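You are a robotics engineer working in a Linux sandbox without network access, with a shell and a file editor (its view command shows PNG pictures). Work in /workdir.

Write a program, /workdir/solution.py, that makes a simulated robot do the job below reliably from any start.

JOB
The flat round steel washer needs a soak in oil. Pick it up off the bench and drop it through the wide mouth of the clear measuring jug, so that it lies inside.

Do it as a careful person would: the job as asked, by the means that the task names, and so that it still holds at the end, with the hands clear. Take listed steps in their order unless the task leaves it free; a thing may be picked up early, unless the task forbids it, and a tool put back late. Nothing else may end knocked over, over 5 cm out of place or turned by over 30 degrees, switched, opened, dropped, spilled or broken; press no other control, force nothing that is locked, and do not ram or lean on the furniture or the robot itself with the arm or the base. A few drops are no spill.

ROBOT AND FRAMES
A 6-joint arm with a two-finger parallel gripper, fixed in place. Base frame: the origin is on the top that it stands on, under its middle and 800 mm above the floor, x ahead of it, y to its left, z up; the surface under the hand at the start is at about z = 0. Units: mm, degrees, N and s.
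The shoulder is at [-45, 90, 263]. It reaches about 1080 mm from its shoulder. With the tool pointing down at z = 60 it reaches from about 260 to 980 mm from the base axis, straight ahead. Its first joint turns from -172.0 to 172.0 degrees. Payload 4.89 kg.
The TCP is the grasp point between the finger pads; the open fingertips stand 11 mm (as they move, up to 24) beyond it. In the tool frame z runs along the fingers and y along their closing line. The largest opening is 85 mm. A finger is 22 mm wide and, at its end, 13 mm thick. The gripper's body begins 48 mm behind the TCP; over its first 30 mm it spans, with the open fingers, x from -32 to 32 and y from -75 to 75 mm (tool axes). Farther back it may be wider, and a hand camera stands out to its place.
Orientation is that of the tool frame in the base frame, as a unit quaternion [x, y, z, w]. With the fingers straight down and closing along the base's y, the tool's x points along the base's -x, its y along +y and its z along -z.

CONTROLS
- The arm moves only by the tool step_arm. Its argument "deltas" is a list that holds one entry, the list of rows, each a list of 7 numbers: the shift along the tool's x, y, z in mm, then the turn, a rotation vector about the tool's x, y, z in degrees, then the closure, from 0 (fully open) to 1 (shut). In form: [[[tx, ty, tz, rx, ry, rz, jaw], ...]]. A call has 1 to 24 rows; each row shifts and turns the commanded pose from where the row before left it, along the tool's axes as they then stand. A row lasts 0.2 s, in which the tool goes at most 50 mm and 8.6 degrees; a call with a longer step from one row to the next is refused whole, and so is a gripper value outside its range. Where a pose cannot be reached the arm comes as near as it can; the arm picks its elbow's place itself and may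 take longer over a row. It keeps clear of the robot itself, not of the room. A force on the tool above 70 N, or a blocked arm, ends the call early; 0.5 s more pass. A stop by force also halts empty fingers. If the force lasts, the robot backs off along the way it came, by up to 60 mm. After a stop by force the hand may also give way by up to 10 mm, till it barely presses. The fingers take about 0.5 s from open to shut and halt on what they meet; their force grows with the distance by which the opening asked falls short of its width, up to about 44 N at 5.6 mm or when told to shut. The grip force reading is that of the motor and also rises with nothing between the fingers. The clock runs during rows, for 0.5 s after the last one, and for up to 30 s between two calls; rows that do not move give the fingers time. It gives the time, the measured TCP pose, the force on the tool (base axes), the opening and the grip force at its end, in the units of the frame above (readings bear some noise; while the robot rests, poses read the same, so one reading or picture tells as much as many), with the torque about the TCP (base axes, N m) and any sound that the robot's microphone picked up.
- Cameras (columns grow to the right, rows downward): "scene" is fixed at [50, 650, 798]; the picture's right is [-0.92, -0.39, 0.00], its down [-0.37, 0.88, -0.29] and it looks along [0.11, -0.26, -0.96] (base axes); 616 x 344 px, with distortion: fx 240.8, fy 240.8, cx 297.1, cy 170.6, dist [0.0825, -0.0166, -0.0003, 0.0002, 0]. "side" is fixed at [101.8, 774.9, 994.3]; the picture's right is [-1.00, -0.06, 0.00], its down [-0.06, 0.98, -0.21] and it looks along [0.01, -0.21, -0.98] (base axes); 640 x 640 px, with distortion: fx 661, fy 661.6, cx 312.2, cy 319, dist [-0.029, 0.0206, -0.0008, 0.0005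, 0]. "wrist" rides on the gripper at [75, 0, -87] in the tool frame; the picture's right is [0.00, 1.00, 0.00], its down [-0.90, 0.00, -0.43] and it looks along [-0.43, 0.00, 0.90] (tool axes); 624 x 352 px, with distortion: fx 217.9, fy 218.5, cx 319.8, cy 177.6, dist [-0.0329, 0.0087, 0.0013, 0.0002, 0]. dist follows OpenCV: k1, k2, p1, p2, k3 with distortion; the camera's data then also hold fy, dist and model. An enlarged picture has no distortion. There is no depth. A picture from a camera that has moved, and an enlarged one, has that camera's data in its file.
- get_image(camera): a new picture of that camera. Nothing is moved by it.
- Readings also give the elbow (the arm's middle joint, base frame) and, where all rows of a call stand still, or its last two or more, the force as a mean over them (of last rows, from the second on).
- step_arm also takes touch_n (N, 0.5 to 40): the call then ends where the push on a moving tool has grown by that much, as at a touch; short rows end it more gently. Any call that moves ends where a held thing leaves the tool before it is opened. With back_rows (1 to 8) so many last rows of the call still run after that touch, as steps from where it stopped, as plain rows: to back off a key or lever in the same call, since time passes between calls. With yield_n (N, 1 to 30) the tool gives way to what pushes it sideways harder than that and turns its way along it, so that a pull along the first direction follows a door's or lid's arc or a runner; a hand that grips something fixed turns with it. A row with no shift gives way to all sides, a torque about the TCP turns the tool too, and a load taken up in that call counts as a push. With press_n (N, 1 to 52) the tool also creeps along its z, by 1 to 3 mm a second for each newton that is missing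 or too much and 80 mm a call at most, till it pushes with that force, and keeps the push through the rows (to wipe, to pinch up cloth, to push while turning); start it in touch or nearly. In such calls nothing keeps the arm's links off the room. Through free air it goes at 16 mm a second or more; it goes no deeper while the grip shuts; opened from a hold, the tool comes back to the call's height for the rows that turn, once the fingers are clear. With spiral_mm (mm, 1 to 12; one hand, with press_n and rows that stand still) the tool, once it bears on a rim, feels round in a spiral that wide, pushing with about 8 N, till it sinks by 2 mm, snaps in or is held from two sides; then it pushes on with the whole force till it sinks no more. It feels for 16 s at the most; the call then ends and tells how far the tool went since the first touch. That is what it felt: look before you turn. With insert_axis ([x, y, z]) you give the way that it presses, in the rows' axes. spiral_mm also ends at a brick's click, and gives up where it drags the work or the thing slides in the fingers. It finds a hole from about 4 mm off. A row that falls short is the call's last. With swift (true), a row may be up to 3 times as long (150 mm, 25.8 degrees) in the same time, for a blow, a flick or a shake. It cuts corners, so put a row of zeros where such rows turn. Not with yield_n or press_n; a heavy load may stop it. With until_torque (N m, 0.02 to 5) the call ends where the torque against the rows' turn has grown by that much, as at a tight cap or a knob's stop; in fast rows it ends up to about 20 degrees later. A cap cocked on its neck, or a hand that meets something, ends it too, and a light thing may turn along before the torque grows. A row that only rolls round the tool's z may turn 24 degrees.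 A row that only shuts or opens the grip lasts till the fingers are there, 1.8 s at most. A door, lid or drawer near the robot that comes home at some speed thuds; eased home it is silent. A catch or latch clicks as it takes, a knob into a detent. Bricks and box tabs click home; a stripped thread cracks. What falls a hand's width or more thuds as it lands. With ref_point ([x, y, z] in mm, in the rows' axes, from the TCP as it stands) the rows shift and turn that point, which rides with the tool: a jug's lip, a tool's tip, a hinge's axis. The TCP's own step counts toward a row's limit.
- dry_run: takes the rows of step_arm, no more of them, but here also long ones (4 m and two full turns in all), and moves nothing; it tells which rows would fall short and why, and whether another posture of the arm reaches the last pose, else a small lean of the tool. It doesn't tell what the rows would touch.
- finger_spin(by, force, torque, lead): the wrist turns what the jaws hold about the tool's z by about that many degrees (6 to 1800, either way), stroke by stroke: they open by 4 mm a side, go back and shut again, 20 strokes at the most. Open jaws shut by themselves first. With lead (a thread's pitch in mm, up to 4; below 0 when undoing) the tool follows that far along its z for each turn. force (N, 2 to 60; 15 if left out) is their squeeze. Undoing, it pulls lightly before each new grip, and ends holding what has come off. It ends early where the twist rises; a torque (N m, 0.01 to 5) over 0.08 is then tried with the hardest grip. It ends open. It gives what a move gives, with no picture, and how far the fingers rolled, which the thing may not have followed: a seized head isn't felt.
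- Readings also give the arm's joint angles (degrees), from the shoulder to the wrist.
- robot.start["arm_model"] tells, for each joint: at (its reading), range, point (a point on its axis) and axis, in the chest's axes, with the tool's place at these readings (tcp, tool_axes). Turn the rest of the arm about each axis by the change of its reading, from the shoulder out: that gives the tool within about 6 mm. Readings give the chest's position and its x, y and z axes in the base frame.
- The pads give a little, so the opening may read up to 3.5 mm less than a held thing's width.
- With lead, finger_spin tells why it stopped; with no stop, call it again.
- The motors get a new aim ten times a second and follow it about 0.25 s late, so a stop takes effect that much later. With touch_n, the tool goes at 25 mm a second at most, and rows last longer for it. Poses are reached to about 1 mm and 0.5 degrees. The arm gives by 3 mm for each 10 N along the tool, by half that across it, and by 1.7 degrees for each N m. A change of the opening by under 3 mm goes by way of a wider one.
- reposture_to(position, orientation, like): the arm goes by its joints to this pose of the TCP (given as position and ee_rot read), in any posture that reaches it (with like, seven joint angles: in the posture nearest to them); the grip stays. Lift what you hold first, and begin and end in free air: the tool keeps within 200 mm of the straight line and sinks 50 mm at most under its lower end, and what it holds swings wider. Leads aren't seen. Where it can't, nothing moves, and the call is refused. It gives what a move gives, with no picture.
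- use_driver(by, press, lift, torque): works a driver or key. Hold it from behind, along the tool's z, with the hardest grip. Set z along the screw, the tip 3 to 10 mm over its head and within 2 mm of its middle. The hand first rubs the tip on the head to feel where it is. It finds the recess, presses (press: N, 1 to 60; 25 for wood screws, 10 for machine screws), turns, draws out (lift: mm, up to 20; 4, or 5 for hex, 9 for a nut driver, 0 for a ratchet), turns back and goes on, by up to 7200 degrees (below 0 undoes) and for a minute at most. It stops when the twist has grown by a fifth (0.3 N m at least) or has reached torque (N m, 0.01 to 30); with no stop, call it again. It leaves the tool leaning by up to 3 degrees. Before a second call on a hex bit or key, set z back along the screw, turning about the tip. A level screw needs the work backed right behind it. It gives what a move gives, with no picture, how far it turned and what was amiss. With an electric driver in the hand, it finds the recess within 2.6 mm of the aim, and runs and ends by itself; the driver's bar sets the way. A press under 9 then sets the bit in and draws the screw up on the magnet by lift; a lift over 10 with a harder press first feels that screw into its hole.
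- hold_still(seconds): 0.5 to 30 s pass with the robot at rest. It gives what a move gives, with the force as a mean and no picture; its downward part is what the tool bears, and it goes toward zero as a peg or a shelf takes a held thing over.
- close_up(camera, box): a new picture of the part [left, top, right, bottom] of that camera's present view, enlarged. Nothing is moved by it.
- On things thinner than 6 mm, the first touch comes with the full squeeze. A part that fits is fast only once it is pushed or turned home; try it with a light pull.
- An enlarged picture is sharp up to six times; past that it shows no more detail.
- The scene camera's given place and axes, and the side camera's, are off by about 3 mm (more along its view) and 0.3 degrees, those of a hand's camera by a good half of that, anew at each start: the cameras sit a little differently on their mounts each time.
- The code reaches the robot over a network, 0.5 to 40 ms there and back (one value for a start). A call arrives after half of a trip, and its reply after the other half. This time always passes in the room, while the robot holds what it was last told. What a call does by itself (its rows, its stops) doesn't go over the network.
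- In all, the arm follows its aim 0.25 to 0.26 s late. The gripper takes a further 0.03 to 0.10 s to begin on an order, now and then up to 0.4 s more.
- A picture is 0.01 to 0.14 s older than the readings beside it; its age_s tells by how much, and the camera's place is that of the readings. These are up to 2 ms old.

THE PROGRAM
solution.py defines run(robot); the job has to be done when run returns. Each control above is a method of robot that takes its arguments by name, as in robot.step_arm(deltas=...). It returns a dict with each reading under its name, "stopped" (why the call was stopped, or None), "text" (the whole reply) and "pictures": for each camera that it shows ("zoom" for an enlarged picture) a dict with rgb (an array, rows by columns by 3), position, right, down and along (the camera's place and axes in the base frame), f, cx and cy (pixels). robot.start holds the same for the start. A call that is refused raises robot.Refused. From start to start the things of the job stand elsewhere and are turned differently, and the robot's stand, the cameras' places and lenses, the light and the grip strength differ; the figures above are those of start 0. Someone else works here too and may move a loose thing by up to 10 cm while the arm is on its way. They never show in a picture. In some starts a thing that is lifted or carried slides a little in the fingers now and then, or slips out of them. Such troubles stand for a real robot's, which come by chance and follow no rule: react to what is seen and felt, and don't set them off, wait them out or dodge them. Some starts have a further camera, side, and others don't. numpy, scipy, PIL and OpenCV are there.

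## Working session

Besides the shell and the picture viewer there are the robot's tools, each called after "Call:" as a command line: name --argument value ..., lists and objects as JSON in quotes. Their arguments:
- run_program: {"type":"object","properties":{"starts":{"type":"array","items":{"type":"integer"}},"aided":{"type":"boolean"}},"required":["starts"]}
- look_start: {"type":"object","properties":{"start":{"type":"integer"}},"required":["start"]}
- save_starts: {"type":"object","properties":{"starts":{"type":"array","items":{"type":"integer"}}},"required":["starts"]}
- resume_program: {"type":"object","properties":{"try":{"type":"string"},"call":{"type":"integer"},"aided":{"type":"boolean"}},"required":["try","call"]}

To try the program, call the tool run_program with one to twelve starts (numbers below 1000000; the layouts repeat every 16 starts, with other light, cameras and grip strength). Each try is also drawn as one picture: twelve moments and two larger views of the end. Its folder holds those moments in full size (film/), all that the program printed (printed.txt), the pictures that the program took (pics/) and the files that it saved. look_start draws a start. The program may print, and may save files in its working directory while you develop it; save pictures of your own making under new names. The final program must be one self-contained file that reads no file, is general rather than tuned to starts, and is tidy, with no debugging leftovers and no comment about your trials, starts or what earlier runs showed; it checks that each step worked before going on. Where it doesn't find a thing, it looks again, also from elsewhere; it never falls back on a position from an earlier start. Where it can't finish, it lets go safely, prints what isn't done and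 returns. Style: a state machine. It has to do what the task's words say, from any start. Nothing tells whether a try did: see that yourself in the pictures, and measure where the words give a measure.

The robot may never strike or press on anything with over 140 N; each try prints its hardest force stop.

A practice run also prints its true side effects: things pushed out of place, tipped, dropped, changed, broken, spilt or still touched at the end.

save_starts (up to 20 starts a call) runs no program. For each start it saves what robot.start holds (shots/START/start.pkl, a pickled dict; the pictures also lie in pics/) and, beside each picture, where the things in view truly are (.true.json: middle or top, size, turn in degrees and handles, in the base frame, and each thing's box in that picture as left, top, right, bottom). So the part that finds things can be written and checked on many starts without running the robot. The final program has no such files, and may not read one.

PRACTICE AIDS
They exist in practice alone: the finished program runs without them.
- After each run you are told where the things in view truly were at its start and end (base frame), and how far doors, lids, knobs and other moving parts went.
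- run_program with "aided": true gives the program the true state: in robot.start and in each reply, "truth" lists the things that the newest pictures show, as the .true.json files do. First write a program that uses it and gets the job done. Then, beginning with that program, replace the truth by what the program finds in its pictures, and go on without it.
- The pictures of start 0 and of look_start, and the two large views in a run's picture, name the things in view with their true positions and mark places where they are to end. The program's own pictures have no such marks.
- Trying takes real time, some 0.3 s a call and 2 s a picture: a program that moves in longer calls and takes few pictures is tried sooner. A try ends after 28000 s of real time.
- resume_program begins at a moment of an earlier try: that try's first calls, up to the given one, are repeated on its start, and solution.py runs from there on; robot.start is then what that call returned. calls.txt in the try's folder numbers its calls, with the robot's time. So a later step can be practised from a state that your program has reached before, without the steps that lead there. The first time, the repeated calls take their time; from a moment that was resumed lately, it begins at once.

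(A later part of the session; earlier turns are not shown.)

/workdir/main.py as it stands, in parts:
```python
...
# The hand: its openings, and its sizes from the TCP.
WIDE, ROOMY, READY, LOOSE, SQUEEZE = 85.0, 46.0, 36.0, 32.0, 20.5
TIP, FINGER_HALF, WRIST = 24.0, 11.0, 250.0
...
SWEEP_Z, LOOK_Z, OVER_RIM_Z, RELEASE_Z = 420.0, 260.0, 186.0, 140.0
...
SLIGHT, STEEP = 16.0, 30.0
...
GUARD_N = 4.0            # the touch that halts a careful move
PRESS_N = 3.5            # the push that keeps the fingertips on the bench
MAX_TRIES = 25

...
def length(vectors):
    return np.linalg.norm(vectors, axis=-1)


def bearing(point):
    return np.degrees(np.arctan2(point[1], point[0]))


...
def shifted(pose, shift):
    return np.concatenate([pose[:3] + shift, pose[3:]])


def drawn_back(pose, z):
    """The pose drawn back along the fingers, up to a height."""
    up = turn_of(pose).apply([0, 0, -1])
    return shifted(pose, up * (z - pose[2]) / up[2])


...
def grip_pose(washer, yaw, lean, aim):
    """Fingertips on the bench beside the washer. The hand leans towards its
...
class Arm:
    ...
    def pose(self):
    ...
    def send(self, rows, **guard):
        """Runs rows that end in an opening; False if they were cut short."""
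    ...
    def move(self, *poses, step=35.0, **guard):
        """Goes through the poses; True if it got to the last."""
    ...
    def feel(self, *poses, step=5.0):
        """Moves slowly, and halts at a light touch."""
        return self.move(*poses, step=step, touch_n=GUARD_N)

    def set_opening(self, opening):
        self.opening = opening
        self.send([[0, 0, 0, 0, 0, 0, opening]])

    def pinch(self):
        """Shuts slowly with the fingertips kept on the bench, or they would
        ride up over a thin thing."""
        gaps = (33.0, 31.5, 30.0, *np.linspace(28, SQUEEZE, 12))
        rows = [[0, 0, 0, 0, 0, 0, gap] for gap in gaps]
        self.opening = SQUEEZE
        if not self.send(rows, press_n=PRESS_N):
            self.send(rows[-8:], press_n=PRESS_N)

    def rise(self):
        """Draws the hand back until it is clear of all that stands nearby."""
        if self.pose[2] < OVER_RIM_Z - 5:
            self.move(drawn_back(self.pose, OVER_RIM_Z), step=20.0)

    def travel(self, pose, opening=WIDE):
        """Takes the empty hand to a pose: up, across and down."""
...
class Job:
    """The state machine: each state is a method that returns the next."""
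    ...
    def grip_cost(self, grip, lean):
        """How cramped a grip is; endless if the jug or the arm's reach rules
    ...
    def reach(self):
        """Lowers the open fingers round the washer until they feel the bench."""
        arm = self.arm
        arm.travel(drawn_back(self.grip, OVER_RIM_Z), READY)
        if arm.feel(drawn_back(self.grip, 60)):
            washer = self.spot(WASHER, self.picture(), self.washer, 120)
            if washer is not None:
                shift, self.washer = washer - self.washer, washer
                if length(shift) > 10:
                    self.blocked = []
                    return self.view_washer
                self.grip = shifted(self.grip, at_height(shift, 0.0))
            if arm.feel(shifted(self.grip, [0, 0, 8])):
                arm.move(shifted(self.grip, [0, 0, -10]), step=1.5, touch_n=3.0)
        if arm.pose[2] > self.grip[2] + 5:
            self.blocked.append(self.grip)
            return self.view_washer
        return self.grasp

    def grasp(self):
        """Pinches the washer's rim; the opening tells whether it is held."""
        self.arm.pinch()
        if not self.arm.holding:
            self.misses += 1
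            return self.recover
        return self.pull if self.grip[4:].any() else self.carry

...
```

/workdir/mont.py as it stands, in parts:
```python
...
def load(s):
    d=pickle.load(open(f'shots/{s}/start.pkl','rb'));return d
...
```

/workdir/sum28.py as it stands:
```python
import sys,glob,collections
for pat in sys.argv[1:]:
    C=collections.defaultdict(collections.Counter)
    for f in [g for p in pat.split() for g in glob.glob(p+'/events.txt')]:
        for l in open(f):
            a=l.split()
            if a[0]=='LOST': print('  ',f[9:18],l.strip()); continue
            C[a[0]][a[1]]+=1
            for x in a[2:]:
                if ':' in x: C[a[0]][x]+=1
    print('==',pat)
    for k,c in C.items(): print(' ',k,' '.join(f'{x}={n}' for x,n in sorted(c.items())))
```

```bash
cd /workdir && python3 - <<'EOF'
s=open('main.py').read()
a=s.index("    def pinch(self):"); b=s.index("    def rise(self):")
s=s[:a]+'''    def settle(self):
        """Sinks until the fingertips just touch what lies under them."""
        self.move(shifted(self.pose, [0, 0, -18]), step=1.5, touch_n=3.0)

    def pinch(self):
        """Takes a thin thing off the bench that the fingertips touch; True if
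        it is held. As the tips reach farther when they close, they narrow
        clear of the bench, settle on it again, and then squeeze bit by bit."""
        ridden_up = self.pose[2] + 1.7
        self.move(shifted(self.pose, [0, 0, 1.2]))
        self.set_opening(SNUG)
        self.settle()
        if self.pose[2] < ridden_up:
            self.opening = SQUEEZE
            gaps = np.linspace(SNUG - 1, SQUEEZE, 10)
            self.send([[0, 0, 0, 0, 0, 0, gap] for gap in gaps])
        return self.holding and self.pose[2] < ridden_up + 0.5

'''+s[b:]
s=s.replace("WIDE, ROOMY, READY, LOOSE, SQUEEZE = 85.0, 46.0, 36.0, 32.0, 20.5","WIDE, ROOMY, READY, LOOSE, SNUG, SQUEEZE = 85.0, 46.0, 36.0, 32.0, 27.0, 20.5")
s=s.replace("PRESS_N = 3.5            # the push that keeps the fingertips on the bench\n","")
s=s.replace("                arm.move(shifted(self.grip, [0, 0, -10]), step=1.5, touch_n=3.0)\n","                arm.settle()\n")
s=s.replace("        self.arm.pinch()\n        if not self.arm.holding:\n","        if not self.arm.pinch():\n")
open('main.py','w').write(s)
EOF
diff main_v6.py main.py | grep -c '^[<>]'
cat > exp35.py <<'EOF'

def run(robot):
    out = open('events.txt', 'w')
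    say = lambda *a: print(*a, file=out, flush=True)
    def truth():
        t = [t for t in robot.get_image(camera='wrist')['truth'] if t['name'] == 'washer']
        return t[0] if t else None
    job = Job(robot); arm = job.arm; state = job.search
    while state not in (job.plan, job.finish): state = state()
    home = job.washer.copy(); w = home
    rng = np.random.default_rng(int(abs(robot.start['position'][0]) * 10))
    log = []; press = [None]; step = robot.step_arm
    class R:
        def __getattr__(s, k): return getattr(robot, k)
        def step_arm(s, **k):
            if press[0] and len(k['deltas'][0]) == 10 and not any(k['deltas'][0][0][:6]): k['press_n'] = press[0]
            a = step(**k); t = a['stopped'] or ''
            if 'limit at' in t: log.append('s:F' + t.split('limit at ')[1].split()[0])
            elif 'left' in t: log.append('s:left')
            return a
    arm.robot = R()
    V = [(l, p) for l in (0., SLIGHT, STEEP) for p in (None, 2.)]
    say('LOST r', length(home)); lost = 0
    for i in range(60):
        t = truth()
        if t is None or 20 < t['tilt'] < 160:
            say('LOST', t and (t['centre'], t['tilt'])); job.washer = w; job.topples = 0; lost += 1
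            if lost > 5: break
            state = job.view_washer
            while state in (job.view_washer, job.topple): state = state()
            if state != job.plan: break
            w = job.washer
        else:
            w = np.array(t['centre'][:2], float)
        lean, press[0] = V[i % len(V)]
        job.washer = w; job.route = w[None]; job.blocked = []
        grips = [grip_pose(w + rng.normal(0, .7, 2), y, lean, 1.5 if not lean else 0.) for y in bearing(w) + np.arange(-150, 151, 10)]
        costs = np.array([job.grip_cost(g, lean) for g in grips])
        if costs.min() == np.inf: continue
        g = grips[np.argmin(costs + rng.uniform(0, .4, len(costs)))]
        arm.travel(drawn_back(g, OVER_RIM_Z), READY)
        if not (arm.feel(drawn_back(g, 60)) and arm.feel(shifted(g, [0, 0, 8]))): say('LOST blocked'); arm.rise(); continue
        arm.settle(); log.clear(); z = arm.pose[2]
        held = arm.pinch(); a = arm.reading; res = 'NOHOLD'
        if held:
            p = arm.pose
            arm.move(shifted(p, [0, 0, 5]), step=8.); arm.feel(shifted(p, [*(home - w), 5])); res = 'OK' if arm.holding else 'LIFTLOSS'
            if arm.holding: arm.move(shifted(arm.pose, [0, 0, -3])); w = home
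        say('lean%d_%s' % (lean, press[0]), res, *log, 'dz%.1f w%.1f' % (a['position'][2] - z, a['grip_width']))
        arm.set_opening(READY); arm.rise()
EOF
cat main.py exp35.py > solution.py; python3 - <<'EOF'
import glob,json,math
seen={}
for f in glob.glob('/workdir/shots/*/pics/*wrist.true.json')+glob.glob('/workdir/shots/*/pics/*side.true.json'):
    n=int(f.split('/')[3]); d=json.load(open(f)); L=d if isinstance(d,list) else d.get('things',d)
    for t in L:
        if isinstance(t,dict) and t.get('name')=='washer': seen[n%16]=round(math.hypot(*t['centre'][:2]))
print(sorted(seen.items()))
EOF
```

```text
32
[(0, 626), (1, 744), (2, 531), (3, 453), (4, 605), (5, 641), (6, 851), (7, 719), (8, 874), (9, 668), (10, 431), (11, 530), (12, 392), (13, 733), (14, 536), (15, 648)]
```

Call:
run_program --starts '[6,7,9,14,3,10]' --aided true

```text
start 6: the program ran to its end; ended at 1448 s after 916 calls; force stops 0; side effects: none; picture: runs/055_start6/film.png
truly, at the start (base frame, mm): washer middle [30.0, 850.0, 1.0], turned 91.0 degrees; measuring jug middle [305.0, 821.0, 73.0], turned 107.0 degrees
truly, at the end (base frame, mm): washer middle [28.0, 853.0, 1.0], turned 88.0 degrees; measuring jug middle [305.0, 821.0, 73.0], turned 107.0 degrees; bolt middle [40.0, 604.0, 9.0], turned -90.0 degrees; lid thumb screw middle [215.0, 655.0, 69.0], turned -94.0 degrees; module lid middle [265.0, 570.0, 70.0], turned -94.0 degrees; lid thumb screw middle [204.0, 493.0, 69.0], turned -94.0 degrees; electronic module middle [253.0, 571.0, 30.0], turned -94.0 degrees; lid thumb screw middle [327.0, 647.0, 69.0], turned -94.0 degrees; left bench drawer middle [70.0, 550.0, -125.0], slid to 0.0 (shut 0.0, open 360.0); lid thumb screw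 middle [315.0, 485.0, 69.0], turned -94.0 degrees
truly, parts that move: left bench drawer slides from 0 (shut) to 360 (open) mm: 0 at the start, 0 to 0 on the way, 0 at the end

start 7: the program ran to its end; ended at 1435 s after 915 calls; force stops 0; side effects: none; picture: runs/055_start7/film.png
truly, at the start (base frame, mm): washer middle [-15.0, 719.0, 1.0], turned 38.0 degrees; measuring jug middle [167.0, 782.0, 73.0], turned -66.0 degrees; lid thumb screw middle [203.0, 443.0, 69.0], turned -94.0 degrees; module lid middle [265.0, 520.0, 70.0], turned -94.0 degrees; lid thumb screw middle [215.0, 605.0, 69.0], turned -94.0 degrees; lid thumb screw middle [315.0, 435.0, 69.0], turned -94.0 degrees; electronic module middle [253.0, 521.0, 30.0], turned -94.0 degrees; lid thumb screw middle [327.0, 597.0, 69.0], turned -94.0 degrees; bolt middle [-90.0, 500.0, 9.0], turned -90.0 degrees; red nest clamp middle [310.0, 71.0, 222.0], turned to 95.0 degrees (shut -2.0, open 95.0)
truly, at the end (base frame, mm): washer middle [-13.0, 716.0, 1.0], turned 37.0 degrees; measuring jug middle [167.0, 782.0, 73.0], turned -66.0 degrees; lid thumb screw middle [215.0, 605.0, 69.0], turned -94.0 degrees; bolt middle [-90.0, 500.0, 9.0], turned -90.0 degrees; lid thumb screw middle [203.0, 443.0, 69.0], turned -94.0 degrees; module lid middle [265.0, 520.0, 70.0], turned -94.0 degrees; electronic module middle [253.0, 521.0, 30.0], turned -94.0 degrees; lid thumb screw middle [327.0, 597.0, 69.0], turned -94.0 degrees; left bench drawer middle [70.0, 500.0, -125.0], slid to 0.0 (shut 0.0, open 360.0); lid thumb screw middle [315.0, 435.0, 69.0], turned -94.0 degrees
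truly, parts that move: red nest clamp turns from -2 (shut) to 95 (open) degrees: 95 at the start, 95 to 95 on the way, 95 at the end; left bench drawer slides from 0 (shut) to 360 (open) mm: 0 at the start, 0 to 0 on the way, 0 at the end

start 9: the program ran to its end; ended at 1388 s after 899 calls; force stops 0; side effects: none; picture: runs/055_start9/film.png
truly, at the start (base frame, mm): washer middle [81.0, 663.0, 1.0], turned -71.0 degrees; measuring jug middle [265.0, 669.0, 73.0], turned 178.0 degrees; lid thumb screw middle [215.0, 555.0, 69.0], turned -94.0 degrees; module lid middle [265.0, 470.0, 70.0], turned -94.0 degrees; lid thumb screw middle [204.0, 393.0, 69.0], turned -94.0 degrees; lid thumb screw middle [327.0, 547.0, 69.0], turned -94.0 degrees; lid thumb screw middle [315.0, 385.0, 69.0], turned -94.0 degrees; electronic module middle [253.0, 471.0, 30.0], turned -94.0 degrees
truly, at the end (base frame, mm): washer middle [80.0, 663.0, 1.0], turned -70.0 degrees; measuring jug middle [265.0, 669.0, 73.0], turned 178.0 degrees; lid thumb screw middle [215.0, 555.0, 69.0], turned -94.0 degrees; bolt middle [-69.0, 450.0, 9.0], turned -90.0 degrees; lid thumb screw middle [204.0, 393.0, 69.0], turned -94.0 degrees; module lid middle [265.0, 470.0, 70.0], turned -94.0 degrees; electronic module middle [253.0, 471.0, 30.0], turned -94.0 degrees; lid thumb screw middle [327.0, 547.0, 69.0], turned -94.0 degrees; left bench drawer middle [70.0, 450.0, -125.0], slid to 0.0 (shut 0.0, open 360.0); lid thumb screw middle [315.0, 385.0, 69.0], turned -94.0 degrees
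truly, parts that move: left bench drawer slides from 0 (shut) to 360 (open) mm: 0 at the start, 0 to 0 on the way, 0 at the end

start 14: the program ran to its end; ended at 1443 s after 912 calls; force stops 0; side effects: none; picture: runs/055_start14/film.png
truly, at the start (base frame, mm): washer middle [17.0, 536.0, 1.0], turned -84.0 degrees; measuring jug middle [151.0, 895.0, 73.0], turned -134.0 degrees; lid thumb screw middle [165.0, 605.0, 69.0], turned -94.0 degrees; lid thumb screw middle [154.0, 443.0, 69.0], turned -94.0 degrees; module lid middle [215.0, 520.0, 70.0], turned -94.0 degrees; bolt middle [-134.0, 500.0, 9.0], turned -90.0 degrees; lid thumb screw middle [277.0, 597.0, 69.0], turned -94.0 degrees
truly, at the end (base frame, mm): washer middle [18.0, 536.0, 1.0], turned -89.0 degrees; measuring jug middle [151.0, 895.0, 73.0], turned -134.0 degrees; lid thumb screw middle [154.0, 443.0, 69.0], turned -94.0 degrees; bolt middle [-134.0, 500.0, 9.0], turned -90.0 degrees; lid thumb screw middle [165.0, 605.0, 69.0], turned -94.0 degrees; module lid middle [215.0, 520.0, 70.0], turned -94.0 degrees; electronic module middle [203.0, 521.0, 30.0], turned -94.0 degrees; lid thumb screw middle [265.0, 435.0, 69.0], turned -94.0 degrees; lid thumb screw middle [277.0, 597.0, 69.0], turned -94.0 degrees
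truly, parts that move: left bench drawer slides from 0 (shut) to 360 (open) mm: 0 at the start, 0 to 0 on the way, 0 at the end

start 3: the program ran to its end; ended at 1486 s after 915 calls; force stops 0; side effects: none; picture: runs/055_start3/film.png
truly, at the start (base frame, mm): washer middle [56.0, 450.0, 1.0], turned 45.0 degrees; measuring jug middle [265.0, 754.0, 73.0], turned 171.0 degrees; red nest clamp middle [310.0, 71.0, 222.0], turned to 95.0 degrees (shut -2.0, open 95.0); bench scale tare button middle [472.0, 188.0, 19.0], slid to -0.0 (shut 0.0, open 2.0); lid thumb screw middle [315.0, 435.0, 69.0], turned -94.0 degrees; bench scale middle [560.0, 250.0, 9.0], turned -90.0 degrees
truly, at the end (base frame, mm): washer middle [55.0, 451.0, 1.0], turned 58.0 degrees; measuring jug middle [265.0, 754.0, 73.0], turned 171.0 degrees; lid thumb screw middle [204.0, 443.0, 69.0], turned -94.0 degrees; module lid middle [265.0, 520.0, 70.0], turned -94.0 degrees; lid thumb screw middle [315.0, 435.0, 69.0], turned -94.0 degrees; bolt middle [8.0, 500.0, 9.0], turned -90.0 degrees; electronic module middle [253.0, 521.0, 30.0], turned -94.0 degrees; lid thumb screw middle [215.0, 605.0, 69.0], turned -94.0 degrees; lid thumb screw middle [327.0, 597.0, 69.0], turned -94.0 degrees; left bench drawer middle [70.0, 500.0, -125.0], slid to 0.0 (shut 0.0, open 360.0); red nest clamp middle [310.0, 71.0, 222.0], turned to 95.0 degrees (shut -2.0, open 95.0); ink pad middle [510.0, 435.0, 8.0], turned -90.0 degrees; bench scale tare button middle [472.0, 188.0, 19.0], slid to -0.0 (shut 0.0, open 2.0)
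truly, parts that move: red nest clamp turns from -2 (shut) to 95 (open) degrees: 95 at the start, 95 to 95 on the way, 95 at the end; bench scale tare button slides from 0 (shut) to 2 (open) mm: -0 at the start, -0 to -0 on the way, -0 at the end; left bench drawer slides from 0 (shut) to 360 (open) mm: 0 at the start, 0 to 0 on the way, 0 at the end

start 10: the program ran to its end; ended at 1521 s after 919 calls; force stops 0; side effects: none; picture: runs/055_start10/film.png
truly, at the start (base frame, mm): washer middle [-1.0, 431.0, 1.0], turned -114.0 degrees; measuring jug middle [143.0, 914.0, 73.0], turned 135.0 degrees; lid thumb screw middle [153.0, 443.0, 69.0], turned -94.0 degrees; lid thumb screw middle [265.0, 435.0, 69.0], turned -94.0 degrees; module lid middle [215.0, 520.0, 70.0], turned -94.0 degrees; lid thumb screw middle [165.0, 605.0, 69.0], turned -94.0 degrees; red nest clamp middle [260.0, 71.0, 222.0], turned to 95.0 degrees (shut -2.0, open 95.0); lid thumb screw middle [277.0, 597.0, 69.0], turned -94.0 degrees; electronic module middle [203.0, 521.0, 30.0], turned -94.0 degrees
truly, at the end (base frame, mm): washer middle [-3.0, 425.0, 1.0], turned -138.0 degrees; measuring jug middle [143.0, 914.0, 73.0], turned 135.0 degrees; lid thumb screw middle [153.0, 443.0, 69.0], turned -94.0 degrees; lid thumb screw middle [265.0, 435.0, 69.0], turned -94.0 degrees; module lid middle [215.0, 520.0, 70.0], turned -94.0 degrees; electronic module middle [203.0, 521.0, 30.0], turned -94.0 degrees; bolt middle [-48.0, 500.0, 9.0], turned -90.0 degrees; lid thumb screw middle [165.0, 605.0, 69.0], turned -94.0 degrees; lid thumb screw middle [277.0, 597.0, 69.0], turned -94.0 degrees; left bench drawer middle [20.0, 500.0, -125.0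], slid to 0.0 (shut 0.0, open 360.0); red nest clamp middle [260.0, 71.0, 222.0], turned to 95.0 degrees (shut -2.0, open 95.0); ink pad middle [460.0, 435.0, 8.0], turned -90.0 degrees; bench scale tare button middle [422.0, 189.0, 19.0], slid to -0.0 (shut 0.0, open 2.0)
truly, parts that move: red nest clamp turns from -2 (shut) to 95 (open) degrees: 95 at the start, 95 to 95 on the way, 95 at the end; left bench drawer slides from 0 (shut) to 360 (open) mm: 0 at the start, 0 to 0 on the way, 0 at the end; bench scale tare button slides from 0 (shut) to 2 (open) mm: -0 at the start, -0 to -0 on the way, -0 at the end
```

```bash
cd /workdir; python3 sum28.py 'runs/055*' | uniq | tail -30; grep "F[0-9]" runs/055*/events.txt | cut -c10-; grep -v " OK" runs/055*/events.txt | grep -v LOST | cut -c10- | sed 's/.events.txt//' | sort -t: -k2 | head -50
```

```text
   start14/e LOST r 535.7702508800808
   start6/ev LOST r 852.6979478542137
   start9/ev LOST r 668.4856137998852
   start10/e LOST r 427.1052921277889
   start7/ev LOST r 717.2071704410104
   start3/ev LOST r 453.10787986102
== runs/055*
  lean0_None NOHOLD=4 OK=56
  lean0_2.0 NOHOLD=4 OK=56 s:left=5
  lean16_None LIFTLOSS=6 NOHOLD=2 OK=52 s:left=6
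  lean16_2.0 LIFTLOSS=8 NOHOLD=2 OK=50 s:left=8
  lean30_None LIFTLOSS=7 NOHOLD=1 OK=52 s:left=9
  lean30_2.0 LIFTLOSS=3 OK=57 s:left=11
start10:lean0_2.0 NOHOLD dz1.4 w20.2
start9:lean0_2.0 NOHOLD dz3.5 w20.2
start10:lean0_2.0 NOHOLD dz3.5 w21.3
start3:lean0_2.0 NOHOLD s:left dz4.6 w20.6
start14:lean0_None NOHOLD dz1.0 w19.9
start9:lean0_None NOHOLD dz1.1 w20.1
start3:lean0_None NOHOLD dz3.4 w20.4
start3:lean0_None NOHOLD dz3.4 w20.7
start3:lean16_2.0 LIFTLOSS dz1.1 w23.1
start9:lean16_2.0 LIFTLOSS s:left dz0.6 w23.8
start6:lean16_2.0 LIFTLOSS s:left dz0.9 w23.4
start10:lean16_2.0 LIFTLOSS s:left dz1.1 w23.5
start6:lean16_2.0 LIFTLOSS s:left dz1.1 w23.6
start14:lean16_2.0 LIFTLOSS s:left dz1.2 w23.7
start3:lean16_2.0 LIFTLOSS s:left dz1.7 w23.0
start14:lean16_2.0 LIFTLOSS s:left dz1.8 w23.3
start14:lean16_2.0 NOHOLD dz1.0 w20.4
start9:lean16_2.0 NOHOLD dz2.5 w22.8
start10:lean16_None LIFTLOSS s:left dz1.3 w23.2
start10:lean16_None LIFTLOSS s:left dz1.4 w23.1
start10:lean16_None LIFTLOSS s:left dz1.5 w23.0
start10:lean16_None LIFTLOSS s:left dz1.7 w23.0
start6:lean16_None LIFTLOSS s:left dz1.7 w23.2
start6:lean16_None LIFTLOSS s:left dz2.1 w23.2
start6:lean16_None NOHOLD dz2.5 w22.5
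start9:lean16_None NOHOLD dz3.0 w22.0
start7:lean30_2.0 LIFTLOSS s:left dz0.9 w23.5
start10:lean30_2.0 LIFTLOSS s:left dz1.0 w23.2
start14:lean30_2.0 LIFTLOSS s:left dz1.2 w23.5
start10:lean30_None LIFTLOSS s:left dz0.9 w23.3
start10:lean30_None LIFTLOSS s:left dz1.0 w23.2
start9:lean30_None LIFTLOSS s:left dz1.0 w23.7
start9:lean30_None LIFTLOSS s:left dz1.1 w23.1
start3:lean30_None LIFTLOSS s:left dz1.1 w23.5
start9:lean30_None LIFTLOSS s:left dz1.3 w23.4
start14:lean30_None LIFTLOSS s:left dz1.7 w23.4
start9:lean30_None NOHOLD s:left dz3.5 w20.7
```

```bash
cd /workdir && cp main.py main_v7.py && awk 'length>90' main.py | wc -l; python3 -m pyflakes main.py 2>&1 | head; cat main.py devlog.py > solution.py
```

```text
0
python3.13: No module named pyflakes
```

Call:
run_program --starts '[120,121,122,123,124,125,126,127,128,129,130,131]'

```text
start 120: the program ran to its end; ended at 52 s after 39 calls; force stops 0; side effects: none; picture: runs/056_start120/film.png
truly, at the start (base frame, mm): washer middle [149.0, 861.0, 1.0], turned 104.0 degrees; measuring jug middle [231.0, 707.0, 73.0], turned 9.0 degrees; lid thumb screw middle [315.0, 435.0, 69.0], turned -94.0 degrees; module lid middle [265.0, 520.0, 70.0], turned -94.0 degrees; lid thumb screw middle [204.0, 443.0, 69.0], turned -94.0 degrees; lid thumb screw middle [327.0, 597.0, 69.0], turned -94.0 degrees; red nest clamp middle [310.0, 71.0, 222.0], turned to 95.0 degrees (shut -2.0, open 95.0); lid thumb screw middle [215.0, 605.0, 69.0], turned -94.0 degrees
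truly, at the end (base frame, mm): washer middle [216.0, 707.0, 5.0], turned 102.0 degrees; measuring jug middle [231.0, 707.0, 73.0], turned 9.0 degrees; lid thumb screw middle [215.0, 605.0, 69.0], turned -94.0 degrees; lid thumb screw middle [327.0, 597.0, 69.0], turned -94.0 degrees; module lid middle [265.0, 520.0, 70.0], turned -94.0 degrees; electronic module middle [253.0, 521.0, 30.0], turned -94.0 degrees; lid thumb screw middle [204.0, 443.0, 69.0], turned -94.0 degrees; bolt middle [40.0, 600.0, 9.0], turned -90.0 degrees; lid thumb screw middle [466.0, 846.0, 69.0], turned -66.0 degrees; lid thumb screw middle [315.0, 435.0, 69.0], turned -94.0 degrees; lid thumb screw middle [532.0, 698.0, 69.0], turned -66.0 degrees; module lid middle [550.0, 795.0, 70.0], turned -66.0 degrees; electronic module middle [539.0, 790.0, 30.0], turned -66.0 degrees
truly, parts that move: red nest clamp turns from -2 (shut) to 95 (open) degrees: 95 at the start, 95 to 95 on the way, 95 at the end; left bench drawer slides from 0 (shut) to 360 (open) mm: 0 at the start, 0 to 0 on the way, 0 at the end
Done: the washer lies in the jug.

start 121: the program ran to its end; ended at 54 s after 43 calls; force stops 0; side effects: none; picture: runs/056_start121/film.png
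truly, at the start (base frame, mm): washer middle [81.0, 663.0, 1.0], turned -71.0 degrees; measuring jug middle [265.0, 669.0, 73.0], turned 178.0 degrees; bolt middle [-69.0, 450.0, 9.0], turned -90.0 degrees
truly, at the end (base frame, mm): washer middle [280.0, 671.0, 5.0], turned -69.0 degrees; measuring jug middle [265.0, 669.0, 73.0], turned 178.0 degrees; lid thumb screw middle [327.0, 547.0, 69.0], turned -94.0 degrees; lid thumb screw middle [215.0, 555.0, 69.0], turned -94.0 degrees; module lid middle [265.0, 470.0, 70.0], turned -94.0 degrees; lid thumb screw middle [466.0, 796.0, 69.0], turned -66.0 degrees; lid thumb screw middle [532.0, 648.0, 69.0], turned -66.0 degrees; electronic module middle [253.0, 471.0, 30.0], turned -94.0 degrees; module lid middle [550.0, 745.0, 70.0], turned -66.0 degrees; lid thumb screw middle [315.0, 385.0, 69.0], turned -94.0 degrees; lid thumb screw middle [204.0, 393.0, 69.0], turned -94.0 degrees; electronic module middle [539.0, 740.0, 30.0], turned -66.0 degrees; lid thumb screw middle [634.0, 694.0, 69.0], turned -66.0 degrees
truly, parts that move: left bench drawer slides from 0 (shut) to 360 (open) mm: 0 at the start, 0 to 0 on the way, 0 at the end
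Done: the washer lies in the jug.

start 122: the program ran to its end; ended at 77 s after 45 calls; force stops 0; side effects: none; picture: runs/056_start122/film.png
truly, at the start (base frame, mm): washer middle [-1.0, 431.0, 1.0], turned -114.0 degrees; measuring jug middle [143.0, 914.0, 73.0], turned 135.0 degrees
truly, at the end (base frame, mm): washer middle [154.0, 906.0, 5.0], turned -115.0 degrees; measuring jug middle [143.0, 914.0, 73.0], turned 135.0 degrees; lid thumb screw middle [416.0, 846.0, 69.0], turned -66.0 degrees; lid thumb screw middle [165.0, 605.0, 69.0], turned -94.0 degrees; lid thumb screw middle [277.0, 597.0, 69.0], turned -94.0 degrees; lid thumb screw middle [518.0, 892.0, 69.0], turned -66.0 degrees; module lid middle [500.0, 795.0, 70.0], turned -66.0 degrees; lid thumb screw middle [482.0, 698.0, 69.0], turned -66.0 degrees; module lid middle [215.0, 520.0, 70.0], turned -94.0 degrees; electronic module middle [489.0, 790.0, 30.0], turned -66.0 degrees
truly, parts that move: red nest clamp turns from -2 (shut) to 95 (open) degrees: 95 at the start, 95 to 95 on the way, 95 at the end
Done: the washer lies in the jug.

start 123: the program ran to its end; ended at 139 s after 97 calls; force stops 0; side effects: none; picture: runs/056_start123/film.png
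truly, at the start (base frame, mm): washer middle [104.0, 520.0, 1.0], turned 120.0 degrees; measuring jug middle [213.0, 784.0, 73.0], turned -57.0 degrees; bolt middle [40.0, 490.0, 9.0], turned -90.0 degrees; lid thumb screw middle [204.0, 493.0, 69.0], turned -94.0 degrees
truly, at the end (base frame, mm): washer middle [182.0, 780.0, 5.0], turned 75.0 degrees; measuring jug middle [213.0, 784.0, 73.0], turned -57.0 degrees; lid thumb screw middle [215.0, 655.0, 69.0], turned -94.0 degrees; lid thumb screw middle [327.0, 647.0, 69.0], turned -94.0 degrees; module lid middle [265.0, 570.0, 70.0], turned -94.0 degrees; electronic module middle [253.0, 571.0, 30.0], turned -94.0 degrees; lid thumb screw middle [204.0, 493.0, 69.0], turned -94.0 degrees; lid thumb screw middle [466.0, 896.0, 69.0], turned -66.0 degrees; lid thumb screw middle [315.0, 485.0, 69.0], turned -94.0 degrees; lid thumb screw middle [532.0, 748.0, 69.0], turned -66.0 degrees; module lid middle [550.0, 845.0, 70.0], turned -66.0 degrees; bolt middle [40.0, 490.0, 9.0], turned -90.0 degrees
truly, parts that move: contact pins slides from 0 (shut) to 2 (open) mm: -0 at the start, -0 to -0 on the way, -0 at the end; red nest clamp turns from -2 (shut) to 95 (open) degrees: 95 at the start, 95 to 95 on the way, 95 at the end; bench scale tare button slides from 0 (shut) to 2 (open) mm: -0 at the start, -0 to -0 on the way, -0 at the end
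Done: the washer lies in the jug.

start 124: the program ran to its end; ended at 105 s after 71 calls; force stops 0; side effects: none; picture: runs/056_start124/film.png
truly, at the start (base frame, mm): washer middle [230.0, 317.0, 1.0], turned -64.0 degrees; measuring jug middle [682.0, 366.0, 73.0], turned -140.0 degrees; lid thumb screw middle [457.0, 169.0, 69.0], turned -139.0 degrees; module lid middle [555.0, 180.0, 70.0], turned -139.0 degrees; lid thumb screw middle [579.0, 276.0, 69.0], turned -139.0 degrees; lid thumb screw middle [531.0, 85.0, 69.0], turned -139.0 degrees; lid thumb screw middle [653.0, 191.0, 69.0], turned -139.0 degrees; electronic module middle [547.0, 189.0, 30.0], turned -139.0 degrees
truly, at the end (base frame, mm): washer middle [694.0, 373.0, 5.0], turned -74.0 degrees; measuring jug middle [682.0, 366.0, 73.0], turned -140.0 degrees; lid thumb screw middle [579.0, 276.0, 69.0], turned -139.0 degrees; lid thumb screw middle [653.0, 191.0, 69.0], turned -139.0 degrees; module lid middle [555.0, 180.0, 70.0], turned -139.0 degrees; lid thumb screw middle [928.0, 269.0, 69.0], turned -111.0 degrees; electronic module middle [547.0, 189.0, 30.0], turned -139.0 degrees; lid thumb screw middle [870.0, 118.0, 69.0], turned -111.0 degrees; lid thumb screw middle [457.0, 169.0, 69.0], turned -139.0 degrees; module lid middle [951.0, 173.0, 70.0], turned -111.0 degrees; lid thumb screw middle [531.0, 85.0, 69.0], turned -139.0 degrees; electronic module middle [940.0, 178.0, 30.0], turned -111.0 degrees; lid thumb screw middle [1032.0, 229.0, 69.0], turned -111.0 degrees
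truly, parts that move: left bench drawer slides from 0 (shut) to 360 (open) mm: 0 at the start, 0 to 0 on the way, 0 at the end; contact pins slides from 0 (shut) to 2 (open) mm: -0 at the start, -0 to -0 on the way, -0 at the end
Done: the washer lies in the jug.

start 125: the program ran to its end; ended at 56 s after 40 calls; force stops 0; side effects: none; picture: runs/056_start125/film.png
truly, at the start (base frame, mm): washer middle [131.0, 721.0, 1.0], turned -1.0 degrees; measuring jug middle [179.0, 880.0, 73.0], turned 126.0 degrees; lid thumb screw middle [215.0, 605.0, 69.0], turned -94.0 degrees; lid thumb screw middle [204.0, 443.0, 69.0], turned -94.0 degrees; module lid middle [265.0, 520.0, 70.0], turned -94.0 degrees; bolt middle [40.0, 437.0, 9.0], turned -90.0 degrees; lid thumb screw middle [327.0, 597.0, 69.0], turned -94.0 degrees; electronic module middle [253.0, 521.0, 30.0], turned -94.0 degrees; lid thumb screw middle [315.0, 435.0, 69.0], turned -94.0 degrees
truly, at the end (base frame, mm): washer middle [186.0, 870.0, 5.0], turned 5.0 degrees; measuring jug middle [179.0, 880.0, 73.0], turned 126.0 degrees; lid thumb screw middle [215.0, 605.0, 69.0], turned -94.0 degrees; lid thumb screw middle [466.0, 846.0, 69.0], turned -66.0 degrees; lid thumb screw middle [327.0, 597.0, 69.0], turned -94.0 degrees; module lid middle [265.0, 520.0, 70.0], turned -94.0 degrees; module lid middle [550.0, 795.0, 70.0], turned -66.0 degrees; lid thumb screw middle [568.0, 892.0, 69.0], turned -66.0 degrees; lid thumb screw middle [532.0, 698.0, 69.0], turned -66.0 degrees
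truly, parts that move: left bench drawer slides from 0 (shut) to 360 (open) mm: 0 at the start, 0 to 0 on the way, 0 at the end
Done: the washer lies in the jug.

start 126: the program ran to its end; ended at 135 s after 125 calls; force stops 0; side effects: none; picture: runs/056_start126/film.png
truly, at the start (base frame, mm): washer middle [17.0, 536.0, 1.0], turned -84.0 degrees; measuring jug middle [151.0, 895.0, 73.0], turned -134.0 degrees
truly, at the end (base frame, mm): washer middle [162.0, 911.0, 5.0], turned -77.0 degrees; measuring jug middle [151.0, 895.0, 73.0], turned -134.0 degrees; lid thumb screw middle [416.0, 846.0, 69.0], turned -66.0 degrees; lid thumb screw middle [165.0, 605.0, 69.0], turned -94.0 degrees; lid thumb screw middle [277.0, 597.0, 69.0], turned -94.0 degrees; lid thumb screw middle [518.0, 892.0, 69.0], turned -66.0 degrees; module lid middle [500.0, 795.0, 70.0], turned -66.0 degrees; lid thumb screw middle [482.0, 698.0, 69.0], turned -66.0 degrees; electronic module middle [489.0, 790.0, 30.0], turned -66.0 degrees
truly, parts that move: left bench drawer slides from 0 (shut) to 360 (open) mm: 0 at the start, 0 to 0 on the way, 0 at the end
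Done: the washer lies in the jug.

start 127: the program ran to its end; ended at 101 s after 68 calls; force stops 0; side effects: none; picture: runs/056_start127/film.png
truly, at the start (base frame, mm): washer middle [409.0, 503.0, 1.0], turned -33.0 degrees; measuring jug middle [809.0, 376.0, 73.0], turned -167.0 degrees
truly, at the end (base frame, mm): washer middle [826.0, 382.0, 5.0], turned -35.0 degrees; measuring jug middle [809.0, 376.0, 73.0], turned -167.0 degrees; lid thumb screw middle [892.0, 234.0, 69.0], turned -111.0 degrees; lid thumb screw middle [997.0, 193.0, 69.0], turned -111.0 degrees; module lid middle [916.0, 138.0, 70.0], turned -111.0 degrees; lid thumb screw middle [834.0, 82.0, 69.0], turned -111.0 degrees; electronic module middle [905.0, 142.0, 30.0], turned -111.0 degrees; lid thumb screw middle [618.0, 156.0, 69.0], turned -139.0 degrees; lid thumb screw middle [544.0, 240.0, 69.0], turned -139.0 degrees; lid thumb screw middle [939.0, 42.0, 69.0], turned -111.0 degrees; module lid middle [520.0, 145.0, 70.0], turned -139.0 degrees
truly, parts that move: left bench drawer slides from 0 (shut) to 360 (open) mm: 0 at the start, 0 to 0 on the way, 0 at the end
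Done: the washer lies in the jug.

start 128: the program ran to its end; ended at 75 s after 60 calls; force stops 0; side effects: none; picture: runs/056_start128/film.png
truly, at the start (base frame, mm): washer middle [-4.0, 626.0, 1.0], turned 160.0 degrees; measuring jug middle [220.0, 818.0, 73.0], turned 12.0 degrees; red nest clamp middle [310.0, 121.0, 222.0], turned to 95.0 degrees (shut -2.0, open 95.0); lid thumb screw middle [315.0, 485.0, 69.0], turned -94.0 degrees; lid thumb screw middle [204.0, 493.0, 69.0], turned -94.0 degrees; module lid middle [265.0, 570.0, 70.0], turned -94.0 degrees
truly, at the end (base frame, mm): washer middle [207.0, 815.0, 5.0], turned 160.0 degrees; measuring jug middle [220.0, 818.0, 73.0], turned 12.0 degrees; lid thumb screw middle [215.0, 655.0, 69.0], turned -94.0 degrees; lid thumb screw middle [327.0, 647.0, 69.0], turned -94.0 degrees; module lid middle [265.0, 570.0, 70.0], turned -94.0 degrees; lid thumb screw middle [466.0, 896.0, 69.0], turned -66.0 degrees; electronic module middle [253.0, 571.0, 30.0], turned -94.0 degrees; lid thumb screw middle [204.0, 493.0, 69.0], turned -94.0 degrees; lid thumb screw middle [532.0, 748.0, 69.0], turned -66.0 degrees; module lid middle [550.0, 845.0, 70.0], turned -66.0 degrees; lid thumb screw middle [315.0, 485.0, 69.0], turned -94.0 degrees; bolt middle [75.0, 550.0, 9.0], turned -90.0 degrees; electronic module middle [539.0, 840.0, 30.0], turned -66.0 degrees; lid thumb screw middle [568.0, 942.0, 69.0], turned -66.0 degrees
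truly, parts that move: red nest clamp turns from -2 (shut) to 95 (open) degrees: 95 at the start, 95 to 95 on the way, 95 at the end; left bench drawer slides from 0 (shut) to 360 (open) mm: 0 at the start, 0 to 0 on the way, 0 at the end; contact pins slides from 0 (shut) to 2 (open) mm: -0 at the start, -0 to -0 on the way, -0 at the end
Done: the washer lies in the jug.

start 129: the program ran to its end; ended at 81 s after 60 calls; force stops 0; side effects: none; picture: runs/056_start129/film.png
truly, at the start (base frame, mm): washer middle [-20.0, 744.0, 1.0], turned 11.0 degrees; measuring jug middle [118.0, 785.0, 73.0], turned -114.0 degrees; lid thumb screw middle [165.0, 555.0, 69.0], turned -94.0 degrees; lid thumb screw middle [277.0, 547.0, 69.0], turned -94.0 degrees; module lid middle [215.0, 470.0, 70.0], turned -94.0 degrees; lid thumb screw middle [154.0, 393.0, 69.0], turned -94.0 degrees; lid thumb screw middle [265.0, 385.0, 69.0], turned -94.0 degrees; electronic module middle [203.0, 471.0, 30.0], turned -94.0 degrees; lid thumb screw middle [482.0, 648.0, 69.0], turned -66.0 degrees; lid thumb screw middle [416.0, 796.0, 69.0], turned -66.0 degrees; bolt middle [-10.0, 571.0, 9.0], turned -90.0 degrees
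truly, at the end (base frame, mm): washer middle [117.0, 789.0, 5.0], turned -102.0 degrees; measuring jug middle [118.0, 785.0, 73.0], turned -114.0 degrees; lid thumb screw middle [165.0, 555.0, 69.0], turned -94.0 degrees; lid thumb screw middle [416.0, 796.0, 69.0], turned -66.0 degrees; lid thumb screw middle [277.0, 547.0, 69.0], turned -94.0 degrees; bolt middle [-10.0, 571.0, 9.0], turned -90.0 degrees; module lid middle [215.0, 470.0, 70.0], turned -94.0 degrees; electronic module middle [203.0, 471.0, 30.0], turned -94.0 degrees; module lid middle [500.0, 745.0, 70.0], turned -66.0 degrees; lid thumb screw middle [482.0, 648.0, 69.0], turned -66.0 degrees
truly, parts that move: left bench drawer slides from 0 (shut) to 360 (open) mm: 0 at the start, 0 to 0 on the way, 0 at the end
Done: the washer lies in the jug.

start 130: the program ran to its end; ended at 67 s after 46 calls; force stops 0; side effects: none; picture: runs/056_start130/film.png
truly, at the start (base frame, mm): washer middle [345.0, 405.0, 1.0], turned 115.0 degrees; measuring jug middle [700.0, 312.0, 73.0], turned 80.0 degrees
truly, at the end (base frame, mm): washer middle [702.0, 297.0, 5.0], turned 116.0 degrees; measuring jug middle [700.0, 312.0, 73.0], turned 80.0 degrees; lid thumb screw middle [618.0, 156.0, 69.0], turned -139.0 degrees; lid thumb screw middle [544.0, 240.0, 69.0], turned -139.0 degrees; lid thumb screw middle [892.0, 234.0, 69.0], turned -111.0 degrees; module lid middle [520.0, 145.0, 70.0], turned -139.0 degrees; lid thumb screw middle [834.0, 82.0, 69.0], turned -111.0 degrees; module lid middle [916.0, 138.0, 70.0], turned -111.0 degrees; electronic module middle [512.0, 154.0, 30.0], turned -139.0 degrees; electronic module middle [904.0, 142.0,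 30.0], turned -111.0 degrees; lid thumb screw middle [495.0, 50.0, 69.0], turned -139.0 degrees; lid thumb screw middle [422.0, 134.0, 69.0], turned -139.0 degrees; lid thumb screw middle [939.0, 42.0, 69.0], turned -111.0 degrees
truly, parts that move: left bench drawer slides from 0 (shut) to 360 (open) mm: 0 at the start, 0 to 0 on the way, 0 at the end
Done: the washer lies in the jug.

start 131: the program ran to its end; ended at 66 s after 44 calls; force stops 0; side effects: none; picture: runs/056_start131/film.png
truly, at the start (base frame, mm): washer middle [56.0, 450.0, 1.0], turned 45.0 degrees; measuring jug middle [265.0, 754.0, 73.0], turned 171.0 degrees; lid thumb screw middle [204.0, 443.0, 69.0], turned -94.0 degrees; lid thumb screw middle [215.0, 605.0, 69.0], turned -94.0 degrees; module lid middle [265.0, 520.0, 70.0], turned -94.0 degrees; lid thumb screw middle [315.0, 435.0, 69.0], turned -94.0 degrees; lid thumb screw middle [327.0, 597.0, 69.0], turned -94.0 degrees; electronic module middle [253.0, 521.0, 30.0], turned -94.0 degrees; bolt middle [8.0, 500.0, 9.0], turned -90.0 degrees
truly, at the end (base frame, mm): washer middle [283.0, 754.0, 5.0], turned 46.0 degrees; measuring jug middle [265.0, 754.0, 73.0], turned 171.0 degrees; lid thumb screw middle [327.0, 597.0, 69.0], turned -94.0 degrees; lid thumb screw middle [215.0, 605.0, 69.0], turned -94.0 degrees; lid thumb screw middle [466.0, 846.0, 69.0], turned -66.0 degrees; module lid middle [265.0, 520.0, 70.0], turned -94.0 degrees; lid thumb screw middle [532.0, 698.0, 69.0], turned -66.0 degrees; module lid middle [550.0, 795.0, 70.0], turned -66.0 degrees; electronic module middle [253.0, 521.0, 30.0], turned -94.0 degrees; electronic module middle [539.0, 790.0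, 30.0], turned -66.0 degrees; lid thumb screw middle [568.0, 892.0, 69.0], turned -66.0 degrees; lid thumb screw middle [315.0, 435.0, 69.0], turned -94.0 degrees; lid thumb screw middle [634.0, 744.0, 69.0], turned -66.0 degrees
truly, parts that move: left bench drawer slides from 0 (shut) to 360 (open) mm: 0 at the start, 0 to 0 on the way, 0 at the end
Done: the washer lies in the jug.
```

```bash
cd /workdir; python3 brief.py 'runs/056_*'
```

```text
== runs/056_start120
searcht0 J[216,707] W[148,864] 
 G [149,865,24,50,-0,-0] end [148,837] grasp w23.7 f11.7 carry>dro drop>vie(thud) W[215,711]>finish
== runs/056_start121
searcht0 J[278,668] W[79,662] 
 G [80,664,24,63,-0,-0] end [149,742] grasp w23.5 f6.9 carry>dro drop>vie W[278,672]>finish
== runs/056_start122
searcht0 J[155,907] W[-0,431] 
 G [0,430,24,-39,-0,0] end [99,771] grasp w23.1 f7.4 carry>dro drop>vie(thud) W[154,909]>finish
== runs/056_start123
searcht0 J[210,798] W[108,522] 
 G [110,521,24,-1,-0,0] end [68,752] grasp w20.7 f3.9 W[108,519] 
 G [111,519,24,-1,-0,0] end [68,759] reach>view_w W[125,442] 
 G [126,445,24,74,-0,-0] end [75,742] grasp w23.6 f10.9 STOP[113,473,58][0,-0,0] the held thin carry>rec W[121,453] 
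 G [124,455,24,25,-0,-0] end [71,743] grasp w23.9 f14.7 carry>dro STOP[179,788,185][-0,0,0] the held thinthud drop>rec W[187,782]>finish
== runs/056_start124
searcht0 J[696,376] W[231,319] 
 G [232,317,24,-46,-0,0] end [581,469] grasp w21.2 f0.0 W[276,283] 
 G [278,286,24,65,-0,-0] end [576,463] grasp w23.2 f11.2 carry>dro drop>vie(thud) W[696,375]>finish
== runs/056_start125
searcht0 J[189,870] W[132,724] 
 G [130,724,24,169,0,-0] end [102,754] grasp w23.7 f6.5 carry>dro drop>vie(thud) W[187,874]>finish
== runs/056_start126
searcht0 J[161,908] W[16,533]>view_jug J[161,908] W[16,533]>view_jug J[161,908] W[15,533]>view_jug J[161,908] W[15,533]>view_jug J[161,908] W[16,533]>view_jug J[161,908] W[15,533]>view_jug J[161,908] W[16,533]>view_jug J[161,908] W[15,533]>view_jug J[161,908] W[16,533]>view_jug J[161,907] W[15,533] 
 G [16,535,24,58,-0,-0] end [205,773] grasp w23.6 f14.2 carry>dro drop>vie(thud) W[161,911]>finish
== runs/056_start127
searcht0 J[821,379] W[405,502] 
 G [406,501,24,-48,-0,0] end [685,429] grasp w21.3 f0.0 W[451,542] 
 G [453,539,24,-49,-0,0] end [681,429] grasp w23.3 f9.3 carry>dro drop>vie(thud) W[823,383]>finish
== runs/056_start128
searcht0 J[208,816] W[-2,627] 
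 G [-2,628,24,80,-0,-0] end [67,767] reach>view_w W[64,642] 
 G [65,643,24,34,-0,-0] end [74,752] grasp w24.0 f9.8 carry>dro drop>vie(thud) W[208,817]>finish
== runs/056_start129
searcht0 J[127,798] W[-16,744] 
 G [-16,746,24,81,-0,-0] end [-6,744] grasp w20.9 f0.3 W[-13,745] 
 G [-14,748,24,101,0,-0] end [-13,785] grasp w24.1 f12.3 carry>dro STOP[126,799,185][-0,-0,-0] the held thinthud drop>rec W[120,790]>finish
== runs/056_start130
searcht0 J[700,296] W[347,404] 
 G [347,405,24,79,-0,-0] end [597,396] grasp w24.1 f7.0 carry>dro drop>vie(thud) W[704,297]>finish
== runs/056_start131
searcht0 J[279,754] W[55,453] 
 G [56,452,24,-17,-0,0] end [155,683] grasp w23.9 f13.5 carry>dro drop>vie(thud) W[283,758]>finish
```

```bash
cd /workdir && sed -n 1,26p runs/056_start126/log.txt | cut -c1-150; for s in 124 127; do echo == $s; awk '/^plan/{p++} p==1' runs/056_start$s/log.txt | cut -c1-150; done
```

```text
    cams ['scene', 'wrist', 'side']
    yellow 850 [(0.86, [150.9, 894.3])]
    yellow 47.0 [(0.82, [152.9, 896.3])]
    bright 850 [(0.93, [12.4, 531.3]), (0.56, [-353.6, 1042.8]), (0.51, [28.9, 1041.3])]
    bright 12.0 [(0.94, [13.4, 532.8])]
search->view_jug t0 pose[-215.1, 422.5, 455.8, 0.0, 0.0, 0.0] w85.2 f0.1 washer[13.4, 532.8] jug[152.9, 896.3] 
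    yellow 150 [(0.89, [163.9, 907.3])]
    yellow 47.0 [(0.87, [161.9, 908.0])]
view_jug->view_washer t10 pose[88.2, 719.8, 259.4, 83.0, -0.3, 0.0] w85.2 f0.0 washer[13.4, 532.8] jug[161.9, 908.0] 
    bright 250 [(0.96, [16.4, 532.8])]
    bright 12.0 [(0.94, [16.4, 533.8])]
    yellow 130 [(0.85, [156.9, 895.0])]
    yellow 47.0 [(0.79, [156.2, 895.7])]
view_washer->view_jug t12 pose[11.3, 531.9, 259.3, 88.5, -0.0, -0.3] w85.2 f0.1 washer[16.4, 533.8] jug[156.2, 895.7] 
    yellow 150 [(0.89, [163.2, 906.7])]
    yellow 47.0 [(0.87, [161.2, 908.7])]
view_jug->view_washer t18 pose[88.5, 722.3, 259.0, 82.8, -0.3, -0.6] w85.2 f0.0 washer[16.4, 533.8] jug[161.2, 908.7] 
    bright 250 [(0.94, [16.4, 532.3])]
    bright 12.0 [(0.95, [16.4, 533.8])]
    yellow 130 [(0.86, [156.2, 895.7])]
    yellow 47.0 [(0.8, [156.9, 896.3])]
view_washer->view_jug t20 pose[18.5, 534.1, 261.6, 88.4, 0.3, 0.3] w85.2 f0.1 washer[16.4, 533.8] jug[156.9, 896.3] 
    yellow 150 [(0.89, [163.9, 907.3])]
    yellow 47.0 [(0.87, [161.9, 908.0])]
view_jug->view_washer t25 pose[90.7, 720.9, 260.7, 83.0, -0.2, -0.3] w85.2 f0.0 washer[16.4, 533.8] jug[161.9, 908.0] 
    bright 250 [(0.96, [16.4, 532.3])]
== 124
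plan->reach t15 pose[233.7, 316.7, 263.9, 54.3, 0.2, 0.1] w85.1 f0.1 washer[231.4, 319.0] jug[696.2, 376.3] 
   grip [232.4, 317.9, 24.0, -46.0, -0.0, 0.0] end [581.4, 469.0] n 28
    bright 120 [(0.96, [236.9, 314.0])]
    bright 12.0 []
   stop [232.2, 316.5, 22.9] [0.3, -0.5, 0.2] stopped in row 8: the force on t 
reach->grasp t31 pose[232.2, 316.5, 22.9, -46.0, -0.1, 0.0] w36.4 f0.1 washer[231.4, 319.0] jug[696.2, 376.3] 
   stop [232.9, 316.6, 23.7] [-0.9, 0.0, 0.4] stopped in row 3: the force on t 
grasp->recover t37 pose[233.0, 316.7, 23.9, -46.0, -0.1, 0.0] w21.2 f0.0 washer[231.4, 319.0] jug[696.2, 376.3] 
recover->view_washer t38 pose[233.0, 316.7, 23.8, -46.0, -0.1, 0.0] w36.1 f0.0 washer[231.4, 319.0] jug[696.2, 376.3] 
    bright 250 [(0.95, [276.4, 283.0])]
    bright 12.0 [(0.95, [276.9, 283.0])]
    yellow 130 [(0.52, [687.2, 355.3])]
    yellow 47.0 []
view_washer->plan t46 pose[277.0, 284.3, 259.2, 46.1, 0.3, -0.1] w85.2 f0.0 washer[276.9, 283.0] jug[696.2, 376.3] 
== 127
plan->reach t15 pose[410.3, 505.5, 260.0, 50.9, 0.2, 0.1] w85.0 f0.0 washer[405.1, 502.6] jug[821.5, 379.7] 
   grip [406.1, 501.4, 24.0, -48.9, -0.0, 0.0] end [685.1, 429.7] n 18
    bright 120 [(0.9, [419.6, 514.1])]
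    bright 12.0 []
   stop [405.3, 502.8, 23.2] [-0.9, -0.2, 0.4] stopped in row 9: the force on t 
reach->grasp t31 pose[405.3, 502.8, 23.2, -49.1, 0.4, 0.2] w36.0 f0.0 washer[405.1, 502.6] jug[821.5, 379.7] 
   stop [405.4, 502.7, 23.9] [-0.2, 0.1, 0.4] stopped in row 3: the force on t 
grasp->recover t36 pose[405.5, 502.7, 24.2, -49.1, 0.4, 0.2] w21.3 f0.0 washer[405.1, 502.6] jug[821.5, 379.7] 
recover->view_washer t37 pose[405.5, 502.7, 24.2, -49.1, 0.4, 0.2] w36.0 f0.2 washer[405.1, 502.6] jug[821.5, 379.7] 
    bright 250 [(0.94, [451.6, 541.6])]
    bright 12.0 [(0.96, [451.1, 542.1])]
    yellow 130 [(0.81, [824.5, 378.7])]
    yellow 47.0 [(0.74, [826.5, 379.4])]
view_washer->plan t46 pose[451.3, 541.3, 259.7, 50.3, 0.3, 0.5] w85.2 f0.1 washer[451.1, 542.1] jug[821.5, 379.7] 
```

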